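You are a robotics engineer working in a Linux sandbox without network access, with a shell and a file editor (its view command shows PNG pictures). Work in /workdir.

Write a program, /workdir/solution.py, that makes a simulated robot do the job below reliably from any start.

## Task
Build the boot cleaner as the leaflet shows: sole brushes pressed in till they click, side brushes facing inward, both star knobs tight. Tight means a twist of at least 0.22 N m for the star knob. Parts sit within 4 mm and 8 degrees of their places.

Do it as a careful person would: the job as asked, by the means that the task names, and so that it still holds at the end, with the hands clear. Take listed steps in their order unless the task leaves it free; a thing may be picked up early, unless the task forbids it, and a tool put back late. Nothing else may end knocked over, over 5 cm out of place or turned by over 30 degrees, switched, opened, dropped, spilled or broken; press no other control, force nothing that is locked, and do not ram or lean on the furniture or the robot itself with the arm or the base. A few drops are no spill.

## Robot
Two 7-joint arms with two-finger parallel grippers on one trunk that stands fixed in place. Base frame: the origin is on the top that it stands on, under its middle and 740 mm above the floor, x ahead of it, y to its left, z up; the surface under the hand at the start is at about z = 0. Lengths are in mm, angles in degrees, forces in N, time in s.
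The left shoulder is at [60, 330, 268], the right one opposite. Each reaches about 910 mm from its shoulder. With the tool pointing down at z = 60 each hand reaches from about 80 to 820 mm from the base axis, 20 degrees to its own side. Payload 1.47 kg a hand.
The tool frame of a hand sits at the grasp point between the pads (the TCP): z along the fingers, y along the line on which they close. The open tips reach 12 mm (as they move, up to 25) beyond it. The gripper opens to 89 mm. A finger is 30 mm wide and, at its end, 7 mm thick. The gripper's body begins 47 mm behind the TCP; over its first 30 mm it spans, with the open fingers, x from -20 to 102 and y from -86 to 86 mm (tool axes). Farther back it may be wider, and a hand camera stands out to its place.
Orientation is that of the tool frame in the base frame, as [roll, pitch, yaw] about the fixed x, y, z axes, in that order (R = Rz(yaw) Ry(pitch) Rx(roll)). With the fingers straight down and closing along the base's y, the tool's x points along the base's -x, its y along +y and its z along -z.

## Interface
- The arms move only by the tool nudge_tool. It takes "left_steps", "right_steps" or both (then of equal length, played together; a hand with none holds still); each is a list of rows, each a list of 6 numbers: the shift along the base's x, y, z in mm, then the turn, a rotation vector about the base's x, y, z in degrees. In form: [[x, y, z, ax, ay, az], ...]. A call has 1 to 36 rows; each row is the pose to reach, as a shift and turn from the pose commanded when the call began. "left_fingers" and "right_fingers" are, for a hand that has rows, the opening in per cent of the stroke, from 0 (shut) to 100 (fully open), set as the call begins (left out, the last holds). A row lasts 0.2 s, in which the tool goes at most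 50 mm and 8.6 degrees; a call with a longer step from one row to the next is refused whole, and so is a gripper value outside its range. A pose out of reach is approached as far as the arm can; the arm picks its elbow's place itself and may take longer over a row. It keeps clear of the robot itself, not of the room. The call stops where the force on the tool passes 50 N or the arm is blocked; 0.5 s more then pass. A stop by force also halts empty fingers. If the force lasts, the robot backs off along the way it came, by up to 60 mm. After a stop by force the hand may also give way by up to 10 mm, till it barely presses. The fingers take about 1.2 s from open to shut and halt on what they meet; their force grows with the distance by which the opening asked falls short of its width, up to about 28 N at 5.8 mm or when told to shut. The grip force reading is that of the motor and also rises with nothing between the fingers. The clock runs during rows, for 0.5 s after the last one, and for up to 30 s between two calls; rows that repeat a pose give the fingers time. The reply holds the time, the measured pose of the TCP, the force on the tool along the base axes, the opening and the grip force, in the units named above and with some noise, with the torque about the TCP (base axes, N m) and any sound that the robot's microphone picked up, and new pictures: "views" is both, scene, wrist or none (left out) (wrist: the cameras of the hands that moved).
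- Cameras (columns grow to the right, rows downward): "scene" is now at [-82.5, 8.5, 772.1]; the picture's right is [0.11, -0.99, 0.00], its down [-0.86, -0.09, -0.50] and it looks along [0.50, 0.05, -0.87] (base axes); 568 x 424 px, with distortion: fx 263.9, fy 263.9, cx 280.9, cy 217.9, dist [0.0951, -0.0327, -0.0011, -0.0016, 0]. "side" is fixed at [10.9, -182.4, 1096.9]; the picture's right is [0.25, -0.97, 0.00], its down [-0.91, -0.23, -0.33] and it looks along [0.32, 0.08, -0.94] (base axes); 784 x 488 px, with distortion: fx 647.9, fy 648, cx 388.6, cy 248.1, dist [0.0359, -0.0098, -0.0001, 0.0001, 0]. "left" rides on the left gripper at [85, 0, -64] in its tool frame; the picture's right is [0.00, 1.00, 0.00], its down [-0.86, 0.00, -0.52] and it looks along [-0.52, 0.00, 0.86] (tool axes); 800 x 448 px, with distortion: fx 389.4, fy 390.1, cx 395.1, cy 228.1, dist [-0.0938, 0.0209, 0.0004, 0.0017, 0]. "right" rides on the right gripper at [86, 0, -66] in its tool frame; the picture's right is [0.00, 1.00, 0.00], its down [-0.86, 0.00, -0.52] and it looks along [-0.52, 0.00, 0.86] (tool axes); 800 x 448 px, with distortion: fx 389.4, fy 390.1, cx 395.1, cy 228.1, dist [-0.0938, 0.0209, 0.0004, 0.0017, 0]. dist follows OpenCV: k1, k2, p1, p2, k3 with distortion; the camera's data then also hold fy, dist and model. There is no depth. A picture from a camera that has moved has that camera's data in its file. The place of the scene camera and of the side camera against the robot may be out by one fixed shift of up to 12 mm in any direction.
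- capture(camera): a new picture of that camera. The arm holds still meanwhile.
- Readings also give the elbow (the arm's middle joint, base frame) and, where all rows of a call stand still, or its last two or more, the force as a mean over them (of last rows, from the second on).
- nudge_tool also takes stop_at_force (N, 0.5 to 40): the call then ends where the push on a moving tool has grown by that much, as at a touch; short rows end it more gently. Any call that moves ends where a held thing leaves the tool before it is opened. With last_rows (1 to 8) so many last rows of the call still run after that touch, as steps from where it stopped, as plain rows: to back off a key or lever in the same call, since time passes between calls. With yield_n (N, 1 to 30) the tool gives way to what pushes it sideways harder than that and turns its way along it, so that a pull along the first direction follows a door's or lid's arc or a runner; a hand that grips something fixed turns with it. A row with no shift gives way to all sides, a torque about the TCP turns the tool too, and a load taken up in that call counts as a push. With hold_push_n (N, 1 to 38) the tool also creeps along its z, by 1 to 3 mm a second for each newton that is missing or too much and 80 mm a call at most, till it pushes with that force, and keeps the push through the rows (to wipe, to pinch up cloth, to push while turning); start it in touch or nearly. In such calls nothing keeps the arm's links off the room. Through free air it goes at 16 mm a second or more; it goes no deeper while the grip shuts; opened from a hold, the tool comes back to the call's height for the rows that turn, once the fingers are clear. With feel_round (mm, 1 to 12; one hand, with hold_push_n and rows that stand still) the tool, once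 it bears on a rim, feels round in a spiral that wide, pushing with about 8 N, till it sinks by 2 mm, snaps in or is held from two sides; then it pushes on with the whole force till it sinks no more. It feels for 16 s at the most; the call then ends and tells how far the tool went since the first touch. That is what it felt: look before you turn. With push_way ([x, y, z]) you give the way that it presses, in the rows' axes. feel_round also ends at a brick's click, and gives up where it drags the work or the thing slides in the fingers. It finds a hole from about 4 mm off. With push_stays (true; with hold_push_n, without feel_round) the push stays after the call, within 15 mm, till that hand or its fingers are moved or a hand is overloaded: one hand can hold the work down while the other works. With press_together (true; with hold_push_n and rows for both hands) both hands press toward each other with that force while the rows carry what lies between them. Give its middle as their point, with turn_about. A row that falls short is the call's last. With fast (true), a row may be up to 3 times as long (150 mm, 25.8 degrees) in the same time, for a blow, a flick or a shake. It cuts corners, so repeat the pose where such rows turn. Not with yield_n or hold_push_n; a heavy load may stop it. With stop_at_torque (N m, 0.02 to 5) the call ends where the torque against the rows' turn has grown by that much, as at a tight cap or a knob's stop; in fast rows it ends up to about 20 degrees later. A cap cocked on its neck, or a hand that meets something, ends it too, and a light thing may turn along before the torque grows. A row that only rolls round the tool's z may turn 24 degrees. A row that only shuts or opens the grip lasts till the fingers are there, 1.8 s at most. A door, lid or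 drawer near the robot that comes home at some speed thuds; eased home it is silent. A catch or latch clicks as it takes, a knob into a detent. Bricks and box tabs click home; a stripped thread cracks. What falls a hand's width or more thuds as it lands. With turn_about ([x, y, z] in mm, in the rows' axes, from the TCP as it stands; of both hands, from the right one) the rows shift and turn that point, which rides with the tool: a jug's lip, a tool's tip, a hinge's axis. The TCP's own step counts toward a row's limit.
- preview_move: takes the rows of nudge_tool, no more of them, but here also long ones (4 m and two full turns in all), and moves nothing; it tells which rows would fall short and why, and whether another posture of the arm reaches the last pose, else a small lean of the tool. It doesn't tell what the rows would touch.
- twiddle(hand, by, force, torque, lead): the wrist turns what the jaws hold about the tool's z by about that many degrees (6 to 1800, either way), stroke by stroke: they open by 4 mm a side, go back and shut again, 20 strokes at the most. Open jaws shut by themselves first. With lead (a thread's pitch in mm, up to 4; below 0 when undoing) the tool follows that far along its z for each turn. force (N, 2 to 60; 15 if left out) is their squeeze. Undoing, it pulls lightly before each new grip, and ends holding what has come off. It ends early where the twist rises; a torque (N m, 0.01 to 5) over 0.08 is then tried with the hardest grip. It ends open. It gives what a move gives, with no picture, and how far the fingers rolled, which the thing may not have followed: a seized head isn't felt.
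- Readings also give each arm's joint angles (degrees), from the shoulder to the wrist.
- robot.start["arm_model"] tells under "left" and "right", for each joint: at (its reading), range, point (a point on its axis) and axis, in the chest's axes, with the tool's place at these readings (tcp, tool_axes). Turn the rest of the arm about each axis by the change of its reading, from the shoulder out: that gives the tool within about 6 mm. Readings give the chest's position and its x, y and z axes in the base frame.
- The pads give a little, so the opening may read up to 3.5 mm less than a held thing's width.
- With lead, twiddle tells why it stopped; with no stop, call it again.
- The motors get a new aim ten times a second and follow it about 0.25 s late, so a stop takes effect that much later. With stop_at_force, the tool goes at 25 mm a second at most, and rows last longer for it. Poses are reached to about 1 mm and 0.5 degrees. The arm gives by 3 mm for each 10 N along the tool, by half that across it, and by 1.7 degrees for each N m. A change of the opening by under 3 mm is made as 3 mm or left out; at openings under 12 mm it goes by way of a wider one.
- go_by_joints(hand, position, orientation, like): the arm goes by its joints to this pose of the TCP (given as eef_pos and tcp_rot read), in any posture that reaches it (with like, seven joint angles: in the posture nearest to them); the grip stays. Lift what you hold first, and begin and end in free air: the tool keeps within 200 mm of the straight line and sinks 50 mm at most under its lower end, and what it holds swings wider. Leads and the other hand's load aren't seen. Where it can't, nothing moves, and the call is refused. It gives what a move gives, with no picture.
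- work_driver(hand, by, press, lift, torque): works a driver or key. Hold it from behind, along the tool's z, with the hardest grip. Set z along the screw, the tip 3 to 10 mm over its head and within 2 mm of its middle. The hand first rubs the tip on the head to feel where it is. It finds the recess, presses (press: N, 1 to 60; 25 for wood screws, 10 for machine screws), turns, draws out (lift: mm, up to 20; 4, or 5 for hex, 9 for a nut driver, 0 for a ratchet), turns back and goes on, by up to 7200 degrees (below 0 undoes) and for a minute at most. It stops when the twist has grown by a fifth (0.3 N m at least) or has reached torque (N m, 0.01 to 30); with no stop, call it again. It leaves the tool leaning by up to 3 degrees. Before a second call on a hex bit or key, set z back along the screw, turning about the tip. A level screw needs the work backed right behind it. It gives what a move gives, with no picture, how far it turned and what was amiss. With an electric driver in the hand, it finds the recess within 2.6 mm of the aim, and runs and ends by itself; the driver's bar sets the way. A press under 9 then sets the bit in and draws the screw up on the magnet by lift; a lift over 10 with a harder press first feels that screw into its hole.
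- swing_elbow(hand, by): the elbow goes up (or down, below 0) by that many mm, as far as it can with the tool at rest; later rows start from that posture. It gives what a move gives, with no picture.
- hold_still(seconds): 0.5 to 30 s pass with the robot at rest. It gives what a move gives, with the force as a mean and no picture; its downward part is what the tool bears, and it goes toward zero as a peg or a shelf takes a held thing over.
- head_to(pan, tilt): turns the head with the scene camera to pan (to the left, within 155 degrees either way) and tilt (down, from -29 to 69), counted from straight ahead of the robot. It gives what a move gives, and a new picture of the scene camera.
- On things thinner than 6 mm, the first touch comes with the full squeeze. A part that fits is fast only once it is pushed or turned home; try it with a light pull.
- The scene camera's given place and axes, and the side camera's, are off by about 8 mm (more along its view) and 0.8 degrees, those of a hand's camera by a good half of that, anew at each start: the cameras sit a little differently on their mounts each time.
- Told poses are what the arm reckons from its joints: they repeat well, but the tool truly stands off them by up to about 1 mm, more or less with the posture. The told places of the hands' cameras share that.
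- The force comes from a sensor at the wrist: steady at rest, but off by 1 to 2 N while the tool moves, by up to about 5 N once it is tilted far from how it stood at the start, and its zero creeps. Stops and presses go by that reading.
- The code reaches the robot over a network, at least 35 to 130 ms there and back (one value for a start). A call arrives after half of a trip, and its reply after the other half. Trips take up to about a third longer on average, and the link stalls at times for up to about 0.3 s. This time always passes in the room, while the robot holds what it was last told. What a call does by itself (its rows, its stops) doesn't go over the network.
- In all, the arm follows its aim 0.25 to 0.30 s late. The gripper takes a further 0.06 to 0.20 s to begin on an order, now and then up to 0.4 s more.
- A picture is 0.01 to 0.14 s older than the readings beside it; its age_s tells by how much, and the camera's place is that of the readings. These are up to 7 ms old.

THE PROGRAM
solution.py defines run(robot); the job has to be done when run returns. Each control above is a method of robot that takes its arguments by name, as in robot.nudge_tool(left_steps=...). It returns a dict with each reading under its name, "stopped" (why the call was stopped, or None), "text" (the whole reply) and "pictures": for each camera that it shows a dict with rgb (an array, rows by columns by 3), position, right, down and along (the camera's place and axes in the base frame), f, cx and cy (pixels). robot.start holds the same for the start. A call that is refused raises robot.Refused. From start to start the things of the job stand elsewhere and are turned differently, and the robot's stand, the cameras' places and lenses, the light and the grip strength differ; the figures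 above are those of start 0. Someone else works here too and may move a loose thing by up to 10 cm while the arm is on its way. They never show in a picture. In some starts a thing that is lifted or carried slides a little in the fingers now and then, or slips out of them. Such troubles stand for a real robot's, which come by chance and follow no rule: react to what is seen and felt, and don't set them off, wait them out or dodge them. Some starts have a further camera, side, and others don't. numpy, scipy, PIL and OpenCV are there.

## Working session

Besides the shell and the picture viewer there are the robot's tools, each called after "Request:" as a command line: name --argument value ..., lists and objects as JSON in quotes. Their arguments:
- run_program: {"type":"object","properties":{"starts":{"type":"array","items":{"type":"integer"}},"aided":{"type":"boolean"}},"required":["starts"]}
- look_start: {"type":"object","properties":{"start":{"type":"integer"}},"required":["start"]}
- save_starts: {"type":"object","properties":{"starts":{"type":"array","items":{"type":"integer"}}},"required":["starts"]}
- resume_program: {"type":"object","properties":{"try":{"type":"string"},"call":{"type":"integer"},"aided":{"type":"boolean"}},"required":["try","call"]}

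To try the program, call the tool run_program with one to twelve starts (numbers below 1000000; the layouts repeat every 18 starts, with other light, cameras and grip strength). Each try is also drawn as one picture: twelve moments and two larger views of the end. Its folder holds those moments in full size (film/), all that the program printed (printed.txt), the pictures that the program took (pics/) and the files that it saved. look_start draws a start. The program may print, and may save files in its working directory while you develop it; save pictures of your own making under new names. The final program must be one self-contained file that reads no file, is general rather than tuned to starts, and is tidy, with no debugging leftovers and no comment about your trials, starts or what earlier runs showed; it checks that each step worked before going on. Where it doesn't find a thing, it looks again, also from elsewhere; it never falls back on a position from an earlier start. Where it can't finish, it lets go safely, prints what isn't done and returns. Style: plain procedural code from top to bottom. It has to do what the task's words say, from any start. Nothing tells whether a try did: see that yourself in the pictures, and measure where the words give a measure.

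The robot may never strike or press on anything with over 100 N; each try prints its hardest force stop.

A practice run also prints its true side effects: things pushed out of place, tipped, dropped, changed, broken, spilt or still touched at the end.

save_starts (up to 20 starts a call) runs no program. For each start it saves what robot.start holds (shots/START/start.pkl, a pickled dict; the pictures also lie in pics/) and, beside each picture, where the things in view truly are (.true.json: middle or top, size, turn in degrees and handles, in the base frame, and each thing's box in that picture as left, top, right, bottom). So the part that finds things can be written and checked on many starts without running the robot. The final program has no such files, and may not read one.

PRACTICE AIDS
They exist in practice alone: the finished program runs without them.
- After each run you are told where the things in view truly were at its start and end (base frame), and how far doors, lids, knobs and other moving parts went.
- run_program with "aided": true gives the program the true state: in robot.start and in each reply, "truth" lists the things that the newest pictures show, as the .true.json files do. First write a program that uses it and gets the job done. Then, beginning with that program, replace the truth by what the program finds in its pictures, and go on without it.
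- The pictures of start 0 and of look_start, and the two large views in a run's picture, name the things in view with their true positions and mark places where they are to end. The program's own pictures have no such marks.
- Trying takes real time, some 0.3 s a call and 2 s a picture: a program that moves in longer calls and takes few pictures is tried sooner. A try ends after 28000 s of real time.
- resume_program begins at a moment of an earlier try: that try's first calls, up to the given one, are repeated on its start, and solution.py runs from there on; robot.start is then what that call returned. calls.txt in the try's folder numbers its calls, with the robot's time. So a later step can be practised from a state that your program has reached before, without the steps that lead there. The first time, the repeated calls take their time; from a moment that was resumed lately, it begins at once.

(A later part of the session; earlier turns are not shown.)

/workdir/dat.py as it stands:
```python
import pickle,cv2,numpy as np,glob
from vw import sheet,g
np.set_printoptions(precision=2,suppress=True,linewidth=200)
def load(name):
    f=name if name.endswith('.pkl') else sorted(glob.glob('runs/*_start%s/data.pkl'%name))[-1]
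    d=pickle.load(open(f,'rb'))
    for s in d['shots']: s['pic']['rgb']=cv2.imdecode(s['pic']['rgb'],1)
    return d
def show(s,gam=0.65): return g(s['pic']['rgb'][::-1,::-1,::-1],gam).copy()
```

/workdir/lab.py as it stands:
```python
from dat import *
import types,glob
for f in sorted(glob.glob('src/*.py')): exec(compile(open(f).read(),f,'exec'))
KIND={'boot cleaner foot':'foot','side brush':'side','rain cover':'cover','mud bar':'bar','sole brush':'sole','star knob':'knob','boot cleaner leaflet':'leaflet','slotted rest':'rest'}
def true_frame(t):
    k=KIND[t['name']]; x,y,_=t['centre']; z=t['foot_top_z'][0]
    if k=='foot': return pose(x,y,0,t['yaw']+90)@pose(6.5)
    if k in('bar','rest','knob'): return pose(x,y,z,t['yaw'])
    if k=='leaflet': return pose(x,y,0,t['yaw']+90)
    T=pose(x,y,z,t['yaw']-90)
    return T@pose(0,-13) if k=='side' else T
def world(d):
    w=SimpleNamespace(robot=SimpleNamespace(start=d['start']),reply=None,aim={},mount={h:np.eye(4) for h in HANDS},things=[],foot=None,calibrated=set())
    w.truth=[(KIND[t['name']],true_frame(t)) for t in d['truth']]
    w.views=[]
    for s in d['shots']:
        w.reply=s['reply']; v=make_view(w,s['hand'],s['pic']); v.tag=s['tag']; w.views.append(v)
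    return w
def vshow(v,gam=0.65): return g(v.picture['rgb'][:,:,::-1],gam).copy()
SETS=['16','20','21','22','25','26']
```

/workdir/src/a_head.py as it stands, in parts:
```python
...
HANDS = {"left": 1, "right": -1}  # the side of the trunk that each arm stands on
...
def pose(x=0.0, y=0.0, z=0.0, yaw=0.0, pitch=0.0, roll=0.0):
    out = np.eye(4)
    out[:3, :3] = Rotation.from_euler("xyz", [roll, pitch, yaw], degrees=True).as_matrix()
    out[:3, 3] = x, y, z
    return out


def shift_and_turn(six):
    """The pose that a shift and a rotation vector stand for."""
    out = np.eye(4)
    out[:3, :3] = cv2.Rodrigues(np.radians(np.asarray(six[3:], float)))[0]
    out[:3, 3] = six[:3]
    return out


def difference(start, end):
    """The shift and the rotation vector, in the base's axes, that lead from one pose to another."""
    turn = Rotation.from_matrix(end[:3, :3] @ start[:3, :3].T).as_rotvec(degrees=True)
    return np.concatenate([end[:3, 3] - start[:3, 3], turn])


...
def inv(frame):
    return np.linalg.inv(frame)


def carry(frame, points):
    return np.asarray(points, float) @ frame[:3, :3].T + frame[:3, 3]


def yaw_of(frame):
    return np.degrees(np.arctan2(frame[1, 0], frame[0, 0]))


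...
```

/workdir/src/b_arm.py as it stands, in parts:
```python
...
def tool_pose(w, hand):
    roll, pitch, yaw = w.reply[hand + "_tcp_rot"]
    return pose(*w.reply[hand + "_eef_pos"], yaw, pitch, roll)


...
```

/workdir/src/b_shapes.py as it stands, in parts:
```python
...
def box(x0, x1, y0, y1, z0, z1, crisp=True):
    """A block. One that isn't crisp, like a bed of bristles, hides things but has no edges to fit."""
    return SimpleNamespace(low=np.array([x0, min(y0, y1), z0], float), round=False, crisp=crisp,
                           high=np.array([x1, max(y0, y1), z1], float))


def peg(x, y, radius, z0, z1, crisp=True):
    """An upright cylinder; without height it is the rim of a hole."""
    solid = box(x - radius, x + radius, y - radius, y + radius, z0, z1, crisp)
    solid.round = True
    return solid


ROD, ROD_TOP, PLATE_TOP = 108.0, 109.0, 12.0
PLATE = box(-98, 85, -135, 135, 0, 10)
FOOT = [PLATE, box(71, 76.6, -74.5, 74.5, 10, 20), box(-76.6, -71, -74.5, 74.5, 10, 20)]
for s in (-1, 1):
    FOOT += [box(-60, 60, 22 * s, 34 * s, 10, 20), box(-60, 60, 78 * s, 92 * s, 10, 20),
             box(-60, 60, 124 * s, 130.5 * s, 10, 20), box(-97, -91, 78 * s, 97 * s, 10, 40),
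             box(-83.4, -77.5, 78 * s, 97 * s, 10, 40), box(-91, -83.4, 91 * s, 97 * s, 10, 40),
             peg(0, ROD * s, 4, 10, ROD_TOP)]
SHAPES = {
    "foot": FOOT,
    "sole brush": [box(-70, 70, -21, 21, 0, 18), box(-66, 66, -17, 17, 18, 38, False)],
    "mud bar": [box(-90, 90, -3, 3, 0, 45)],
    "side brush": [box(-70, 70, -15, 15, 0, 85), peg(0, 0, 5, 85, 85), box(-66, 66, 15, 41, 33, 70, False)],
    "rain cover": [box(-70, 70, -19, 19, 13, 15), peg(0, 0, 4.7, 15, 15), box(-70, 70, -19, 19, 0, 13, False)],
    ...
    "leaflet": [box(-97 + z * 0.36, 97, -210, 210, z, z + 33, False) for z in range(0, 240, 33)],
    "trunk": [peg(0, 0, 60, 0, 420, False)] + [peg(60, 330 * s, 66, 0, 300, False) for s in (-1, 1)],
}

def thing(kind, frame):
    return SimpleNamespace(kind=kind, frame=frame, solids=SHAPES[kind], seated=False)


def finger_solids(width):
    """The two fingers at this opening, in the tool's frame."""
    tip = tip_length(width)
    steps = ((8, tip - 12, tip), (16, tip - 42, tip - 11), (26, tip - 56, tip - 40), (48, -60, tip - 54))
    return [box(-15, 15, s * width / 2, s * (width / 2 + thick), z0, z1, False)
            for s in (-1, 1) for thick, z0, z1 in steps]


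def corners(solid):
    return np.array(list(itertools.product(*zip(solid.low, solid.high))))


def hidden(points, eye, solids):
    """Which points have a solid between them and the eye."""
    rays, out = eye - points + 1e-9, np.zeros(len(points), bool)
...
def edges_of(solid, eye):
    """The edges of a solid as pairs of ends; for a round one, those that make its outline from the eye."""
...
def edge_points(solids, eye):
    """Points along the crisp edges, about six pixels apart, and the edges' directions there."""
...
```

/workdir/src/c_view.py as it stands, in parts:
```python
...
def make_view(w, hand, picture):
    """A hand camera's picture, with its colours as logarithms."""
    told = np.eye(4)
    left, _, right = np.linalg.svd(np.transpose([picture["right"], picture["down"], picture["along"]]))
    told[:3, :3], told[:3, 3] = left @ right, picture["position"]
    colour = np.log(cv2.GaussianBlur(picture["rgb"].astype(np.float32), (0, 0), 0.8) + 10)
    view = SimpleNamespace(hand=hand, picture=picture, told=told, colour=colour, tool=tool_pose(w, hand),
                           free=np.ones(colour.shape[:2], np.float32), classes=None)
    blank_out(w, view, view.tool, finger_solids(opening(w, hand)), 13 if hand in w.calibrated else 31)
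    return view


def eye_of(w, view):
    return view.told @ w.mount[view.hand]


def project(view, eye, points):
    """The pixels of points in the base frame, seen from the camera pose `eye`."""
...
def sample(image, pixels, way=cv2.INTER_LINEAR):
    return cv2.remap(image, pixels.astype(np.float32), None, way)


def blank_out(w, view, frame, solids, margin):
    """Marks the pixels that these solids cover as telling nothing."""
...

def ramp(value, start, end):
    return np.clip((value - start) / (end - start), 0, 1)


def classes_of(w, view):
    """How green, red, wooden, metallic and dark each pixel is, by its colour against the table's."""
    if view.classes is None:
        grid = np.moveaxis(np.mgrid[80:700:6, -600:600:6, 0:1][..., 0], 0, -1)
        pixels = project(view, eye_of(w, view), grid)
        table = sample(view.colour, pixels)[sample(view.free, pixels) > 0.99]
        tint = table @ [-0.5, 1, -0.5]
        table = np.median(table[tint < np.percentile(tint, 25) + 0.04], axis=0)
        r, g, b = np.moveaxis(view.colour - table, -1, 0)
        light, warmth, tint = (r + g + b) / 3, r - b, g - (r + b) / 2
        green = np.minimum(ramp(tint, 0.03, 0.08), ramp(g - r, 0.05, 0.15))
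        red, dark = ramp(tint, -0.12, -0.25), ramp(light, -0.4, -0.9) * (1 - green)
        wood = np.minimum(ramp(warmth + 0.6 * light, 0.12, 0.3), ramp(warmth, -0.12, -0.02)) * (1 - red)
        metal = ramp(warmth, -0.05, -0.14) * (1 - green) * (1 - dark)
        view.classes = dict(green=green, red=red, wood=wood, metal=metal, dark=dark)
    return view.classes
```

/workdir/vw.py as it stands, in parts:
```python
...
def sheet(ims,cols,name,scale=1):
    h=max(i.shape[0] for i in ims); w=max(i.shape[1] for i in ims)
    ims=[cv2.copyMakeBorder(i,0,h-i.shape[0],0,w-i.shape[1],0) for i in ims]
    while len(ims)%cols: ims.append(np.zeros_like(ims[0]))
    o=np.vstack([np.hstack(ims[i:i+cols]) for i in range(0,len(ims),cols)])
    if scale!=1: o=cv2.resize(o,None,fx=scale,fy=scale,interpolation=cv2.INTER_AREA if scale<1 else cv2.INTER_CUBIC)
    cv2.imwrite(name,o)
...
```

View /workdir/my/a.png

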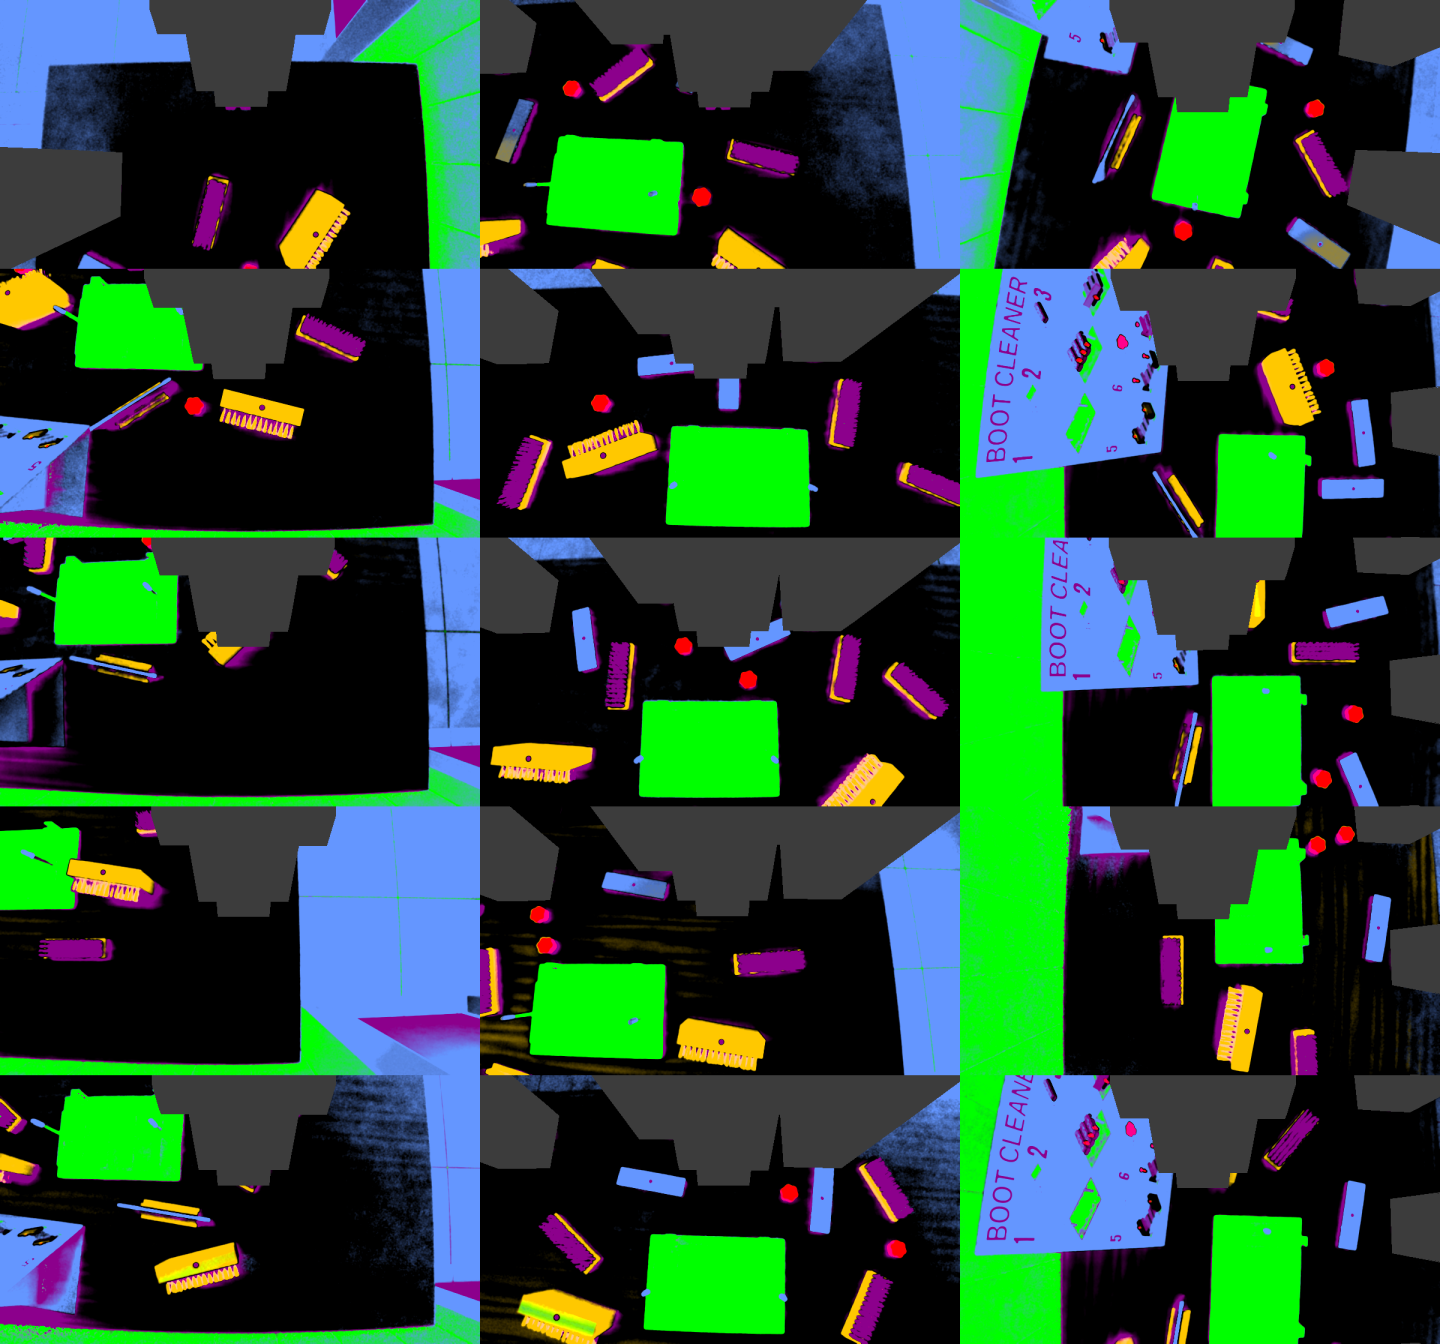

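```bash
cd /workdir; python3 - <<'E'
s=open('src/b_shapes.py').read()
s=s.replace('''    "trunk": [peg(0, 0, 60, 0, 420, False)] + [peg(60, 330 * s, 66, 0, 300, False) for s in (-1, 1)],
''','''    "head's post": [peg(0, 0, 60, 0, 420, False)],
    "arm's base": [peg(0, 0, 68, 0, 12, False), peg(0, 0, 50, 0, 320, False)],
''')
s=s.replace("steps = ((8, tip - 12, tip), (16, tip - 42, tip - 11), (26, tip - 56, tip - 40), (48, -60, tip - 54))","steps = ((8, tip - 12, tip), (16, tip - 50, tip - 11), (25, tip - 62, tip - 50), (48, -60, tip - 62))")
s=s.replace('''def corners(solid):
    return np.array(list(itertools.product(*zip(solid.low, solid.high))))
''','''def corners(solid):
    if not solid.round:
        return np.array(list(itertools.product(*zip(solid.low, solid.high))))
    ring = [(np.cos(angle), np.sin(angle), z) for angle in np.radians(range(0, 360, 30)) for z in (-1, 1)]
    return (solid.low + solid.high) / 2 + (solid.high - solid.low) / 2 * ring
''')
open('src/b_shapes.py','w').write(s)
s=open('src/c_view.py').read()
s=s.replace('''    view = SimpleNamespace(hand=hand, picture=picture, told=told, colour=colour, tool=tool_pose(w, hand),
                           free=np.ones(colour.shape[:2], np.float32), classes=None)
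    blank_out(w, view, view.tool, finger_solids(opening(w, hand)), 13 if hand in w.calibrated else 31)
    return view
''','''    view = SimpleNamespace(hand=hand, picture=picture, told=told, colour=colour, tool=tool_pose(w, hand),
                           opening=opening(w, hand), classes=None)
    blank_robot(w, view)
    return view
''')
s=s.replace('''def ramp(value''','''def blank_robot(w, view):
    view.free = np.ones(view.colour.shape[:2], np.float32)
    blank_out(w, view, view.tool, finger_solids(view.opening), 9 if view.hand in w.calibrated else 37)
    for member in w.trunk:
        blank_out(w, view, member.frame, member.solids, 3)


def ramp(value''')
s=s.replace('''        green = np.minimum(ramp(tint, 0.03, 0.08), ramp(g - r, 0.05, 0.15))
        red, dark = ramp(tint, -0.12, -0.25), ramp(light, -0.4, -0.9) * (1 - green)
        wood = np.minimum(ramp(warmth + 0.6 * light, 0.12, 0.3), ramp(warmth, -0.12, -0.02)) * (1 - red)
        metal = ramp(warmth, -0.05, -0.14) * (1 - green) * (1 - dark)
''','''        white = ramp(light, 0.15, 0.3) * ramp(view.colour @ [1, 0, -1], 0.16, 0.08).astype(np.float32)
        red = ramp(tint, -0.12, -0.25)
        wood = ramp(warmth + 0.6 * light, 0.12, 0.3) * ramp(warmth, -0.2, -0.1) * (1 - red) * (1 - white)
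        green = ramp(tint, 0.03, 0.08) * ramp(g - r, 0.05, 0.15) * (1 - wood)
        dark = ramp(light, -0.4, -0.9) * (1 - green)
        metal = np.maximum(white, ramp(warmth, -0.05, -0.14) * (1 - green) * (1 - dark) * (1 - wood))
''')
open('src/c_view.py','w').write(s)
E
cat > src/d_find.py <<'E'
# ---------------------------------------------------------------- finding things

# What each thing looks like from above. A cue is a class of colour at a height: it fills the first
# rectangles (x0, x1, y0, y1) and is missing from the second ones.
CUES = {
    "foot": [("green", 10, [(-95, 82, -132, 132)],
              [(-116, -102, -135, 135), (89, 103, -135, 135), (-98, 85, 139, 153), (-98, 85, -153, -139)])],
    "leaflet": [("metal", 5, [(-95, -50, -205, 205)],
                 [(-130, -100, -210, 210), (-100, -50, 214, 240), (-100, -50, -240, -214)])],
    "sole brush": [("dark", 26, [(-62, 62, -14, 14)], [(-70, 70, 25, 33), (-70, 70, -33, -25)]),
                   ("dark", 26, [(-64, -50, -14, 14), (50, 64, -14, 14)], [(-86, -74, -20, 20), (74, 86, -20, 20)])],
    "mud bar": [("metal", 51, [(-88, 88, -2, 2)], [(-88, 88, 6, 12), (-88, 88, -12, -6)]),
                ("metal", 51, [(-88, -70, -2, 2), (70, 88, -2, 2)], [(-108, -94, -2, 2), (94, 108, -2, 2)]),
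                ("wood", 12, [(-56, 56, 7, 17), (-56, 56, -17, -7)], [(-56, 56, 26, 34), (-56, 56, -34, -26)])],
    "side brush": [("wood", 85, [(-68, 68, -13, 13)], [(-70, 70, -30, -18), (-84, -74, -15, 15), (74, 84, -15, 15)]),
                   ("wood", 85, [(-14, -7, -10, 10), (7, 14, -10, 10), (-7, 7, 7, 12), (-7, 7, -12, -7)], [(-2, 2, -2, 2)]),
                   ("wood", 66, [(-60, 60, 20, 36)], [(-60, 60, 48, 58), (-60, 60, -40, -26)])],
    "rain cover": [("metal", 15, [(-68, 68, -17, 17)], [(-70, 70, 23, 31), (-70, 70, -31, -23)]),
                   ("metal", 15, [(-68, -54, -17, 17), (54, 68, -17, 17)], [(-84, -74, -19, 19), (74, 84, -19, 19)]),
                   ("dark", 15, [(-2, 2, -2, 2)], [(-14, -7, -10, 10), (7, 14, -10, 10)])],
    "star knob": [("red", 20, [(-11, 11, -11, 11)],
                   [(-28, -21, -20, 20), (21, 28, -20, 20), (-20, 20, 21, 28), (-20, 20, -28, -21)])],
}
TABLE = (20, 740, -640, 640)


def top_view(w, views, name, height, xs, ys):
    """A class of colour on a level plane, as the mean over the pictures, and where any of them shows it."""
    grid = np.stack(np.meshgrid(xs, ys, [height], indexing="ij"), -1)[:, :, 0]
    total = weights = np.zeros(grid.shape[:2])
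    for view in views:
        eye = eye_of(w, view)
        pixels = project(view, eye, grid)
        weight = sample(view.free, pixels) * (eye[2, 3] / np.linalg.norm(grid - eye[:3, 3], axis=2)) ** 8
        total, weights = total + weight * sample(classes_of(w, view)[name], pixels), weights + weight
    return (total / (weights + 1e-9)).astype(np.float32), (weights > 0.005).astype(np.float32)


def stencil(rectangles, yaw, cell):
    half = int(np.hypot(*np.abs(rectangles).max(0)[[1, 3]]) / cell * 1.5) + 2
    grid = np.moveaxis(np.mgrid[-half:half + 1, -half:half + 1], 0, -1) * cell @ pose(yaw=yaw)[:2, :2]
    x, y = grid[..., 0], grid[..., 1]
    filled = sum(ramp(np.minimum(np.minimum(x - x0, x1 - x), np.minimum(y - y0, y1 - y)), -cell / 2, cell / 2)
                 for x0, x1, y0, y1 in rectangles)
    return (filled / filled.sum()).astype(np.float32)


def find(w, views, kind, count=1, area=TABLE):
    """The likeliest places of a kind of thing within an area of the table, as (likeness, frame)."""
    cell = 5.0 if kind in ("foot", "leaflet") else 2.0
    rim = 50 * cell
    xs, ys = np.arange(area[0] - rim, area[1] + rim, cell), np.arange(area[2] - rim, area[3] + rim, cell)
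    maps = [top_view(w, views, name, height, xs, ys) for name, height, _, _ in CUES[kind]]
    best, best_yaw = np.zeros((len(xs), len(ys))), np.zeros((len(xs), len(ys)))
    span = {"star knob": 1, "side brush": 360, "leaflet": 360, "foot": 360}.get(kind, 180)
    for yaw in np.arange(0, span, 2 if kind == "mud bar" else 4):
        likeness = 0
        for (image, known), (_, _, inside, outside) in zip(maps, CUES[kind]):
            inside, outside = stencil(inside, yaw, cell), stencil(outside, yaw, cell)
            likeness += (cv2.filter2D(image + 0.4 * (1 - known), -1, inside)
                         - cv2.filter2D(image + 0.4 * (1 - known), -1, outside)) / len(maps)
        best_yaw[likeness > best] = yaw
        best = np.maximum(best, likeness)
    x, y = np.meshgrid(xs, ys, indexing="ij")
    best[(x < area[0]) | (x > area[1]) | (y < area[2]) | (y > area[3])] = 0
    found = []
    for _ in range(count):
        at = np.unravel_index(best.argmax(), best.shape)
        frame = pose(x[at], y[at], 6 * (kind == "mud bar"), best_yaw[at])
        found.append((best[at], frame))
        along, across = np.moveaxis((np.stack([x - x[at], y - y[at]], -1)) @ frame[:2, :2], -1, 0)
        best[(abs(along) < (30 if kind == "star knob" else 120)) & (abs(across) < 30)] = 0
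    return found


def find_edges(image, pixels, normals, reach):
    """How far along its normal the nearest strong edge lies from each pixel, and how strong it is."""
    steps = np.arange(-reach - 1, reach + 1.1, 0.5)
    lines = pixels[:, None] + steps[:, None] * normals[:, None]
    beside = normals[:, None, ::-1] * [1.5, -1.5]
    profile = sum(sample(image, lines + k * beside, cv2.INTER_CUBIC) for k in (-1, 0, 1)) / 3
    slope = np.linalg.norm(np.atleast_3d(profile[:, 2:] - profile[:, :-2]), axis=2)
    before, here, after = slope[:, :-2], slope[:, 1:-1], slope[:, 2:]
    peaks = here * (here >= before) * (here >= after)
    at = np.arange(len(pixels)), np.argmax(peaks * np.exp(-0.5 * (steps[2:-2] / reach) ** 2), axis=1)
    shift = 0.25 * (before - after)[at] / ((before - 2 * here + after)[at] - 1e-9)
    return steps[2:-2][at[1]] + np.clip(shift, -0.25, 0.25), peaks[at]


def match_edges(view, eye, frame, solids, others, reach, image):
    """Pairs the visible edge points of solids with edges in a picture."""
    local_eye = carry(inv(frame), eye[:3, 3])
    points, ways = edge_points(solids, local_eye)
    placed = carry(frame, points)
    pixels = project(view, eye, placed)
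    shown = ~hidden(points, local_eye, solids) & (sample(view.free, pixels[None])[0] > 0.99)
    shown &= np.all((pixels > 3) & (pixels < np.subtract(view.free.shape[::-1], 4)), axis=1)
    for other in others:
        back = inv(other.frame)
        shown &= ~hidden(carry(back, placed), carry(back, eye[:3, 3]), other.solids)
    points, pixels = points[shown], pixels[shown]
    normals = (project(view, eye, carry(frame, points + 0.1 * ways[shown])) - pixels)[:, ::-1] * [1, -1]
    normals /= np.linalg.norm(normals, axis=1, keepdims=True) + 1e-9
    offsets, strength = find_edges(image, pixels, normals, reach) if shown.any() else np.zeros((2, 0))
    kept = strength > 0.025
    return points[kept], (pixels + offsets[:, None] * normals)[kept], normals[kept], len(points)


def fit(w, views, frame, solids, slack, reaches=(6, 4, 3, 2), others=(), name=None, calibrate=False):
    """Lays the edges of solids on the edges in pictures.

    The slack tells how far the frame may shift and turn along its own axes. With a name, only the
    outline of that class of colour counts. With calibrate, the seat of the camera on its hand is
    fitted too. Gives the frame, and the share of the visible edge points that lie on an edge.
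    """
    hand, share = views[0].hand, 0.0
    slack = np.concatenate([slack, np.multiply([8, 8, 12, 1, 1, 1], calibrate)])
    mounts, guess = dict(w.mount), np.zeros(np.count_nonzero(slack))

    def unpack(values):
        change = np.zeros(12)
        change[slack > 0] = values * slack[slack > 0]
        eyes = [view.told @ mounts[view.hand] @ shift_and_turn(change[6:]) for view in views]
        return frame @ shift_and_turn(change[:6]), eyes

    def misses(values):
        placed, eyes = unpack(values)
        return np.concatenate([np.sum((project(view, eye, carry(placed, points)) - pixels) * normals, axis=1)
                               for view, eye, (points, pixels, normals, _) in zip(views, eyes, matches)] + [values])

    for reach in reaches:
        placed, eyes = unpack(guess)
        matches = [match_edges(view, eye, placed, solids, others, reach,
                               classes_of(w, view)[name] if name else view.colour) for view, eye in zip(views, eyes)]
        result = least_squares(misses, guess, loss="cauchy", f_scale=max(0.6, reach / 3), max_nfev=12)
        guess = result.x
        share = np.sum(abs(result.fun[:-len(guess)]) < 1.2) / max(sum(match[3] for match in matches), 30)
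    placed, eyes = unpack(guess)
    if calibrate:
        w.mount[hand] = inv(views[0].told) @ eyes[0]
    return placed, share


E
python3 - <<'E'
s=open('/workdir/lab.py').read()
s=s.replace("calibrated=set())","calibrated=set(),trunk=[thing(\"head's post\",pose())]+[thing(\"arm's base\",pose(60,330*s)) for s in (-1,1)])")
s=s.replace("{'boot cleaner foot':'foot','side brush':'side','rain cover':'cover','mud bar':'bar','sole brush':'sole','star knob':'knob',","{'boot cleaner foot':'foot','side brush':'side brush','rain cover':'rain cover','mud bar':'mud bar','sole brush':'sole brush','star knob':'star knob',").replace("('bar','rest','knob')","('mud bar','rest','star knob')").replace("k=='side'","k=='side brush'")
s+='''
def overlay(w,v,frame,solids,zoom=2,others=(),crop=True,gam=0.6,im=None):
    eye=eye_of(w,v); le=carry(inv(frame),eye[:3,3]); P,_=edge_points(solids,le); P=P[~hidden(P,le,solids)]
    uv=project(v,eye,carry(frame,P))
    if im is None: im=cv2.resize(vshow(v,gam)*(0.6+0.4*v.free[...,None]),None,fx=zoom,fy=zoom,interpolation=cv2.INTER_CUBIC).clip(0,255).astype(np.uint8)
    q=((uv+0.5)*zoom-0.5).round().astype(int)
    for a,b in q: cv2.circle(im,(int(a),int(b)),1,(255,0,255),-1)
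    if crop:
        lo=np.clip(q.min(0)-25,0,None); hi=np.clip(q.max(0)+25,30,None); im=im[lo[1]:hi[1],lo[0]:hi[0]]
    return im[::-1,::-1].copy()
def err(T,F,sym=360):
    d=inv(T)@F; a=(yaw_of(d)+sym/2)%sym-sym/2
    return np.array([d[0,3],d[1,3],d[2,3],a])
FLAT=[20,20,0,0,0,10]
def calib(w):
    sv=[v for v in w.views if v.tag=='survey']
    s,F=find(w,sv,'foot')[0]
    out={}
    for h in HANDS:
        fv=[v for v in w.views if v.tag=='foot' and v.hand==h]
        F,s1=fit(w,fv,F,[PLATE],FLAT,(30,15,8,5),name='green',calibrate=True)
        c=[fit(w,fv,G,FOOT,FLAT,(4,3)) for G in (F,F@pose(-13,yaw=180))]
        F=max(c,key=lambda c:c[1])[0]
        F,s2=fit(w,fv,F,FOOT,FLAT,(4,3,2,2),calibrate=True)
        w.calibrated.add(h)
        for v in w.views:
            if v.hand==h: blank_robot(w,v)
        out[h]=(F,s,s1,c[0][1],c[1][1],s2)
    return out
'''
open('/workdir/lab.py','w').write(s)
E
cat > t1.py <<'E'
from lab import *
import time
M={}
for n in SETS:
    w=world(load(n)); t=time.time(); o=calib(w); T=[T for k,T in w.truth if k=='foot'][0]
    for h,(F,*s) in o.items(): print(n,h,err(T,F),np.array(s),difference(np.eye(4),w.mount[h]))
    print(round(time.time()-t,1)); M[n]=(w.mount,{h:o[h][0] for h in o})
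pickle.dump(M,open('my/mounts.pkl','wb'))
fv=[v for v in w.views if v.tag=='foot']
sheet([overlay(w,fv[i],o[fv[i].hand][0],FOOT) for i in (2,6)],1,'my/a.png')
E
python3 t1.py
```

```text
16 left [  0.5   -1.54   0.   -18.15] [0.97 0.82 0.61 0.41 0.79] [28.42  4.03 -4.84  0.1  -9.77 16.15]
16 right [ -0.26  -0.45   0.   -19.96] [0.97 0.82 0.66 0.45 0.78] [ 30.43   6.05   3.14   0.41 -10.79  17.97]
4.4
20 left [  1.01  -0.38   0.   -31.45] [0.96 0.81 0.64 0.46 0.8 ] [ 39.82  17.47   4.38   0.31 -15.67  26.54]
20 right [ 0.22 -0.15  0.   -0.4 ] [0.96 0.53 0.55 0.4  0.81] [ 1.89 -0.57  4.7  -0.1  -0.63 -0.42]
4.2
21 left [2.11 0.07 0.   3.11] [0.92 0.8  0.43 0.63 0.79] [-6.26 -0.52  9.99 -0.44  1.38 -3.51]
21 right [ 1.07 -0.76  0.    0.3 ] [0.92 0.84 0.68 0.46 0.81] [ 1.43  0.6  -7.83 -0.32  0.13 -0.61]
3.7
22 left [ -1.24  -0.44   0.   -11.67] [0.96 0.84 0.67 0.46 0.81] [10.64  3.7  -1.74 -0.18 -4.22 10.74]
22 right [-1.12  0.08  0.    5.62] [0.96 0.84 0.68 0.46 0.81] [-5.61 -2.9  -1.47 -0.17  2.04 -5.27]
3.4
25 left [ 0.77 -0.68  0.   -4.62] [0.97 0.85 0.44 0.66 0.8 ] [ 7.92 -0.82  0.97 -0.03 -1.66  4.58]
25 right [ 0.04 -0.84  0.   -0.75] [0.97 0.84 0.65 0.45 0.81] [-3.18 -2.58 -2.6  -0.3   0.27  0.75]
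3.5
26 left [ 0.21 -0.82  0.   -0.36] [0.95 0.84 0.48 0.65 0.78] [ 7.8  -1.02  3.02  0.25 -0.38  0.52]
26 right [-0.69  0.17  0.    1.04] [0.95 0.84 0.65 0.45 0.78] [ 0.05 -0.88  4.86 -0.23  0.33 -0.93]
3.5
```

```bash
cd /workdir; sed -i "s/fv=\[v for v in w.views if v.tag=='foot' and v.hand==h\]/fv=[v for v in w.views if v.tag in('foot','survey') and v.hand==h]/" lab.py; python3 t1.py
```

```text
16 left [ 0.85 -1.66  0.    0.44] [0.97 0.78 0.6  0.44 0.77] [-0.29  0.63 -7.19  0.23 -0.18  0.22]
16 right [ 0.09 -0.5   0.    0.4 ] [0.97 0.77 0.67 0.46 0.76] [ 0.7   2.15  0.42  0.63 -0.28  0.52]
5.5
20 left [ 1.01 -0.12  0.   -0.33] [0.96 0.78 0.65 0.48 0.78] [-2.53  9.34 -0.74  0.55  0.36 -0.12]
20 right [ 0.23 -0.14  0.   -0.41] [0.96 0.76 0.7  0.48 0.81] [ 1.91 -0.22  4.79 -0.02 -0.64 -0.42]
5.2
21 left [ 2.04  0.01  0.   -0.35] [0.92 0.8  0.45 0.64 0.79] [-1.29 -0.33  9.99 -0.36 -0.02 -0.34]
21 right [ 1.09 -0.79  0.   -0.57] [0.92 0.8  0.65 0.46 0.79] [ 2.55  0.67 -7.8  -0.31 -0.18  0.19]
5.2
22 left [-1.34 -0.75  0.    0.05] [0.96 0.83 0.69 0.48 0.8 ] [-3.64  4.39 -1.66  0.09 -0.04 -0.17]
22 right [-1.12  0.08  0.    0.16] [0.96 0.82 0.68 0.45 0.82] [ 1.86 -2.89 -1.54 -0.15  0.05 -0.18]
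5.1
25 left [ 0.78 -0.71  0.   -0.11] [0.97 0.81 0.45 0.66 0.79] [ 2.53 -0.7   0.96  0.09 -0.12  0.34]
25 right [ 0.05 -0.86  0.   -0.23] [0.97 0.83 0.69 0.5  0.81] [-4.24 -2.35 -2.39 -0.25  0.53  0.29]
5.0
26 left [ 0.16 -0.8   0.    0.17] [0.95 0.84 0.49 0.67 0.77] [ 7.   -0.69  3.07  0.34 -0.16  0.03]
26 right [-0.69  0.16  0.    0.14] [0.95 0.81 0.64 0.45 0.76] [ 1.1  -0.53  4.91 -0.16  0.03 -0.08]
4.6
```

View /workdir/my/a.png

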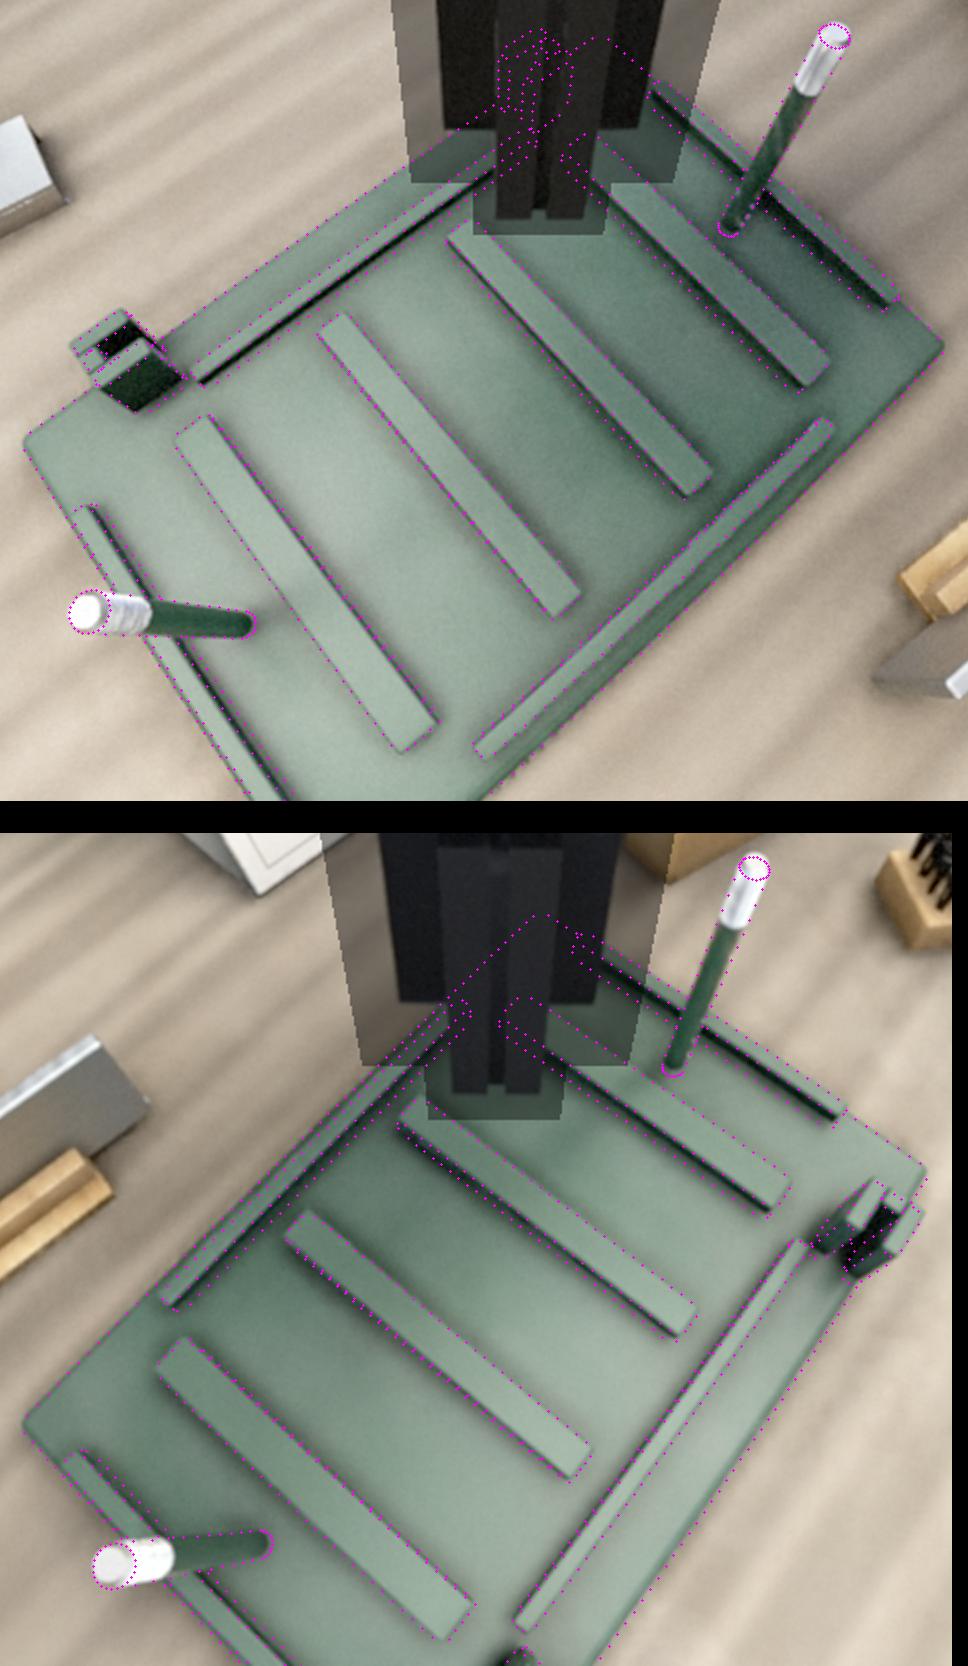

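```bash
cd /workdir; cat > t2.py <<'E'
from lab import *
import sys
par=dict(xf=-98,xb=85,w=135,t=10,z0=0,t2=10,e0=71,e1=76.6,el=74.5,h=20,rl=60,a0=22,a1=34,b0=78,b1=92,c0=124,c1=130.5,p0=-97,p1=-91,p2=-83.4,p3=-77.5,q0=78,q1=91,q2=97,hp=40,ry=108,rr=4,rt=109,fs=0.)
def model(p):
    p=SimpleNamespace(**p)
    F=[box(p.xf,p.xb,-p.w,p.w,p.z0,p.t),box(p.e0,p.e1,-p.el,p.el,p.t2,p.h),box(-p.e1,-p.e0,-p.el,p.el,p.t2,p.h)]
    for s in(-1,1):
        F+=[box(-p.rl,p.rl,p.a0*s,p.a1*s,p.t2,p.h),box(-p.rl,p.rl,p.b0*s,p.b1*s,p.t2,p.h),box(-p.rl,p.rl,p.c0*s,p.c1*s,p.t2,p.h),box(p.p0,p.p1,p.q0*s,p.q2*s,p.t2,p.hp),box(p.p2,p.p3,p.q0*s,p.q2*s,p.t2,p.hp),box(p.p1,p.p2,p.q1*s,p.q2*s,p.t2,p.hp),peg(0,p.ry*s,p.rr,p.t2,p.rt)]
    return F
M=pickle.load(open('my/mounts.pkl','rb')); W=[]
for n in SETS:
    w=world(load(n)); w.mount=M[n][0]; w.calibrated=set(HANDS); w.views=[v for v in w.views if v.tag in('foot','survey')]
    for v in w.views: blank_robot(w,v); v.picture['rgb']=None
    W.append((w,M[n][1]))
free=[k for k in par if k not in sys.argv[1:]]
for it in range(4):
    mod=model(par); H=np.zeros((len(free),)*2); gr=np.zeros(len(free)); rs=[]; fss=[]
    for w,Fs in W:
        for h in HANDS:
            vs=[v for v in w.views if v.hand==h]
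            Fs[h],sh=fit(w,vs,Fs[h],mod,FLAT,(2,2),calibrate=True); F=Fs[h]; J=[];R=[]
            for v in vs:
                eye=eye_of(w,v); le=carry(inv(F),eye[:3,3])
                P,px,nr,_=match_edges(v,eye,F,mod,(),2,v.colour)
                if len(P)<5: continue
                E=np.array([e for s in mod for e in edges_of(s,le)]); d=E[:,1]-E[:,0]
                t=np.einsum('pek,ek->pe',P[:,None]-E[None,:,0],d)/(d*d).sum(1); dist=np.linalg.norm(E[None,:,0]+np.clip(t,0,1)[...,None]*d-P[:,None],axis=2)
                ei=dist.argmin(1); t=t[np.arange(len(P)),ei][:,None]
                def r(p,dF=np.zeros(6),dM=np.zeros(6)):
                    E=np.array([e for s in model(p) for e in edges_of(s,le)])[ei]
                    uv=project(v,eye@shift_and_turn(dM),carry(F@shift_and_turn(dF),E[:,0]+t*(E[:,1]-E[:,0])))
                    uv=uv+(uv-[400,224])*p['fs']/100
                    return ((uv-px)*nr).sum(1)
                r0=r(par); I=np.eye(6)*0.01
                J.append(np.array([r({**par,k:par[k]+0.01})-r0 for k in free]+[r(par,dF=I[i])-r0 for i in(0,1,5)]+[r(par,dM=I[i])-r0 for i in range(6)]).T*100); R.append(r0)
            J=np.vstack(J);R=np.concatenate(R); wt=1/(1+(R/0.7)**2); A=J.T@(J*wt[:,None]); b=J.T@(R*wt); n=len(free)
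            K=A[:n,n:]@np.linalg.inv(A[n:,n:]); Hs=A[:n,:n]-K@A[n:,:n]; gs=b[:n]-K@b[n:]; H+=Hs; gr+=gs; rs.append(np.median(abs(R)))
            if 'fs' in free: fss.append(-gs[-1]/Hs[-1,-1]*1.5)
    st=-np.linalg.solve(H+np.eye(len(free)),gr)*1.5
    for k,s in zip(free,st):
        if k!='fs': par[k]+=s
    print(np.mean(rs).round(3),np.array(fss),st[-1].round(2))
print({k:round(float(v),2) for k,v in par.items()})
E
time python3 t2.py fs
```

```text
0.555 [] -0.96
0.435 [] -0.56
0.516 [] -0.13
0.519 [] 0.1
{'xf': -97.56, 'xb': 84.6, 'w': 134.63, 't': 8.49, 'z0': -1.05, 't2': 10.45, 'e0': 70.99, 'e1': 76.92, 'el': 74.71, 'h': 17.27, 'rl': 59.66, 'a0': 21.98, 'a1': 33.87, 'b0': 78.0, 'b1': 91.78, 'c0': 124.14, 'c1': 130.84, 'p0': -97.0, 'p1': -91.14, 'p2': -83.89, 'p3': -77.77, 'q0': 78.45, 'q1': 90.66, 'q2': 97.65, 'hp': 38.29, 'ry': 108.0, 'rr': 3.59, 'rt': 107.45, 'fs': 0.0}
real	0m54.289s
user	1m11.564s
sys	0m0.973s
```

```bash
cd /workdir; sed -i 's/gr)\*1.5/gr)*1.1/; s/^par=dict.*/par=dict(xf=-97.6,xb=84.6,w=134.6,t=10,z0=0.5,t2=12,e0=71,e1=76.9,el=74.7,h=18.8,rl=59.7,a0=22,a1=33.9,b0=78,b1=91.8,c0=124.1,c1=130.8,p0=-97,p1=-91.1,p2=-83.9,p3=-77.8,q0=78.4,q1=90.7,q2=97.6,hp=39.8,ry=108,rr=3.8,rt=109,fs=0.)/' t2.py; (python3 t2.py fs rt > my/o1.txt &  python3 t2.py rt > my/o2.txt; wait); cat my/o1.txt; tail -2 my/o2.txt
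```

```text
0.51 [] -0.11
0.467 [] -0.08
0.464 [] -0.06
0.466 [] -0.06
{'xf': -97.52, 'xb': 84.53, 'w': 134.57, 't': 9.18, 'z0': 0.06, 't2': 12.87, 'e0': 71.02, 'e1': 76.91, 'el': 74.7, 'h': 17.86, 'rl': 59.67, 'a0': 22.0, 'a1': 33.83, 'b0': 78.0, 'b1': 91.77, 'c0': 124.15, 'c1': 130.8, 'p0': -97.0, 'p1': -91.06, 'p2': -83.99, 'p3': -77.69, 'q0': 78.37, 'q1': 90.66, 'q2': 97.65, 'hp': 38.94, 'ry': 107.78, 'rr': 3.5, 'rt': 109.0, 'fs': 0.0}
0.464 [0.13 0.21 0.   0.12 0.11 0.13 0.33 0.01 0.14 0.26 0.07 0.05] 0.12
{'xf': -97.56, 'xb': 84.55, 'w': 134.62, 't': 8.98, 'z0': -0.4, 't2': 12.66, 'e0': 71.06, 'e1': 76.94, 'el': 74.73, 'h': 17.67, 'rl': 59.69, 'a0': 22.01, 'a1': 33.85, 'b0': 78.04, 'b1': 91.81, 'c0': 124.2, 'c1': 130.86, 'p0': -97.02, 'p1': -91.08, 'p2': -84.01, 'p3': -77.7, 'q0': 78.4, 'q1': 90.68, 'q2': 97.68, 'hp': 38.81, 'ry': 107.89, 'rr': 3.48, 'rt': 109.0, 'fs': 0.0}
```

```bash
cd /workdir; python3 - <<'E'
s=open('src/b_shapes.py').read()
a=s.index("ROD, ROD_TOP"); b=s.index("SHAPES = {")
s=s[:a]+'''ROD, ROD_TOP, PLATE_TOP = 108.0, 109.0, 12.0
PLATE = box(-97.5, 84.5, -134.6, 134.6, 0, 9.2)  # its top edges are rounded, so they show lower
FOOT = [PLATE, box(71, 76.9, -74.7, 74.7, 12.5, 18), box(-76.9, -71, -74.7, 74.7, 12.5, 18)]
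for s in (-1, 1):
    FOOT += [box(-59.7, 59.7, y0 * s, y1 * s, 12.5, 18) for y0, y1 in ((22, 33.9), (78, 91.8), (124.1, 130.8))]
    FOOT += [box(-97, -91, 78.3 * s, 97.7 * s, 12.5, 39), box(-84, -77.8, 78.3 * s, 97.7 * s, 12.5, 39),
             box(-91, -84, 90.8 * s, 97.7 * s, 12.5, 39), peg(0, ROD * s, 3.4, 12.5, 93), peg(0, ROD * s, 4, 93, ROD_TOP)]
'''+s[b:]
open('src/b_shapes.py','w').write(s)
E
cat > t3.py <<'E'
from lab import *
import time
M={}
for n in SETS:
    w=world(load(n)); o=calib(w); T=[T for k,T in w.truth if k=='foot'][0]; M[n]=(w.mount,{h:o[h][0] for h in o})
    for h,(F,*s) in o.items():
        E=np.array([err(F,fit(w,[v],F@pose(1,-1),FOOT,FLAT,(4,3,2,2))[0])[[0,1,3]] for v in w.views if v.hand==h and v.tag=='foot'])
        print(n,h,err(T,F),round(s[-1],2),'single',abs(E).max(0))
pickle.dump(M,open('my/mounts.pkl','wb'))
E
python3 t3.py
cat >> lab.py <<'E'
def ready(n):
    w=world(load(n)); M=pickle.load(open('my/mounts.pkl','rb')); w.mount=M[n][0]; w.calibrated=set(HANDS); w.feet=M[n][1]
    for v in w.views: blank_robot(w,v)
    return w
SYM={'side brush':360,'foot':360,'leaflet':360,'star knob':0.001}
def judge(w,kind,found):
    out=[]
    for s,F in found:
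        T=min((T for k,T in w.truth if k==kind),key=lambda T:np.linalg.norm(T[:2,3]-F[:2,3])); e=err(T,F,SYM.get(kind,180))
        out.append('%.2f(%.0f,%.0f,%.0f)'%(s,e[0],e[1],e[3]))
    return ' '.join(out)
E
cat > t4.py <<'E'
from lab import *
import time,sys
for n in sys.argv[1:] or SETS:
    w=ready(n); sv=[v for v in w.views if v.tag=='survey']; t=time.time()
    f=find(w,sv,'leaflet',1); print(n,'leaflet',judge(w,'leaflet',f))
    for v in sv: blank_out(w,v,f[0][1],SHAPES['leaflet'],5)
    for k,c in (('sole brush',3),('mud bar',1),('side brush',2),('rain cover',2),('star knob',2)):
        print('  ',k,judge(w,k,find(w,sv,k,c+1)))
    print('  ',round(time.time()-t,1),'s')
E
python3 t4.py
```

```text
16 left [ 0.9  -1.69  0.    0.33] 0.82 single [0.2  0.6  0.14]
16 right [ 0.12 -0.5   0.    0.49] 0.82 single [0.49 0.12 0.11]
20 left [ 1.05 -0.13  0.   -0.32] 0.82 single [0.39 0.33 0.05]
20 right [ 0.26 -0.11  0.   -0.39] 0.82 single [0.32 0.2  0.09]
21 left [ 2.09  0.03  0.   -0.34] 0.83 single [0.28 0.29 0.18]
21 right [ 1.1  -0.75  0.   -0.46] 0.84 single [0.17 0.13 0.05]
22 left [-1.24 -0.75  0.    0.01] 0.84 single [0.36 0.2  0.08]
22 right [-1.1   0.08  0.    0.3 ] 0.85 single [0.21 0.11 0.03]
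25 left [ 0.88 -0.71  0.   -0.13] 0.84 single [0.3  0.16 0.06]
25 right [ 0.12 -0.87  0.   -0.16] 0.84 single [0.14 0.13 0.02]
26 left [ 0.26 -0.79  0.    0.16] 0.85 single [0.34 0.18 0.09]
26 right [-0.65  0.16  0.    0.26] 0.83 single [0.25 0.32 0.03]
16 leaflet 0.77(-1,-5,-1)
   sole brush 0.92(-3,-2,2) 0.85(-3,-4,-1) 0.81(0,2,-2) 0.42(66,-464,-14)
   mud bar 0.81(2,1,0) 0.25(146,-15,-12)
   side brush 0.86(-2,1,-1) 0.66(3,-2,-3) 0.52(-1,31,179)
   rain cover 0.91(0,-1,0) 0.90(-2,1,1) 0.35(139,-278,12)
   star knob 1.00(2,0,-0) 1.00(0,2,0) 0.23(362,197,-0)
   27.7 s
20 leaflet 0.73(-5,-5,-3)
   sole brush 0.81(0,3,0) 0.80(-3,-1,-2) 0.78(-1,-2,0) 0.40(-5,-267,-36)
   mud bar 0.77(1,0,0) 0.31(-582,-215,-58)
   side brush 0.81(1,-2,5) 0.70(0,-1,-7) 0.50(16,32,-179)
   rain cover 0.98(0,0,-1) 0.95(1,0,1) 0.30(198,390,-53)
   star knob 0.99(1,0,0) 0.98(-3,3,-0) 0.23(396,392,0)
   29.6 s
21 leaflet 0.76(-0,2,-0)
   sole brush 0.87(3,4,2) 0.85(-5,-2,1) 0.81(-1,-3,-0) 0.50(46,397,68)
   mud bar 0.74(-1,2,0) 0.30(479,-687,-78)
   side brush 0.72(1,-2,1) 0.71(-1,1,0) 0.42(-11,32,-180)
   rain cover 0.95(0,3,0) 0.95(3,-1,1) 0.32(12,-31,37)
   star knob 1.00(-1,0,0) 1.00(1,-2,0) 0.24(-244,-320,0)
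   28.3 s
22 leaflet 0.69(-1,-1,2)
   sole brush 0.92(-0,-3,2) 0.87(0,2,2) 0.77(1,1,-4) 0.58(25,549,52)
   mud bar 0.85(1,-2,0) 0.33(-57,-458,82)
   side brush 0.94(-1,2,2) 0.83(0,-1,0) 0.48(-10,33,-178)
   rain cover 0.96(0,-0,1) 0.94(-0,-1,2) 0.30(250,-297,25)
   star knob 1.00(0,1,0) 1.00(-0,-1,0) 0.24(269,192,0)
   27.3 s
25 leaflet 0.80(-299,1029,92)
   sole brush 0.88(1,-3,1) 0.83(0,5,2) 0.70(-0,-2,-1) 0.39(-41,186,71)
   mud bar 0.86(3,-0,0) 0.31(57,108,14)
   side brush 0.92(-0,-0,1) 0.87(2,1,0) 0.60(-5,31,-179)
   rain cover 0.96(0,-1,0) 0.95(0,0,2) 0.36(-66,-47,74)
   star knob 1.00(1,1,-0) 1.00(-0,2,0) 0.41(191,405,0)
   25.6 s
26 leaflet 0.68(-3,1,-2)
   sole brush 0.93(2,4,0) 0.81(-2,-5,0) 0.63(406,217,-1) 0.62(-1,0,-1)
   mud bar 0.84(-1,1,-1) 0.41(892,-103,-75)
   side brush 0.73(1,-0,-2) 0.70(1,-2,3) 0.40(-15,41,-158)
   rain cover 0.94(-0,1,1) 0.89(0,-1,-3) 0.33(11,-54,81)
   star knob 1.00(-2,3,-0) 0.99(-1,-0,-0) 0.24(-488,-509,-0)
   24.7 s
```

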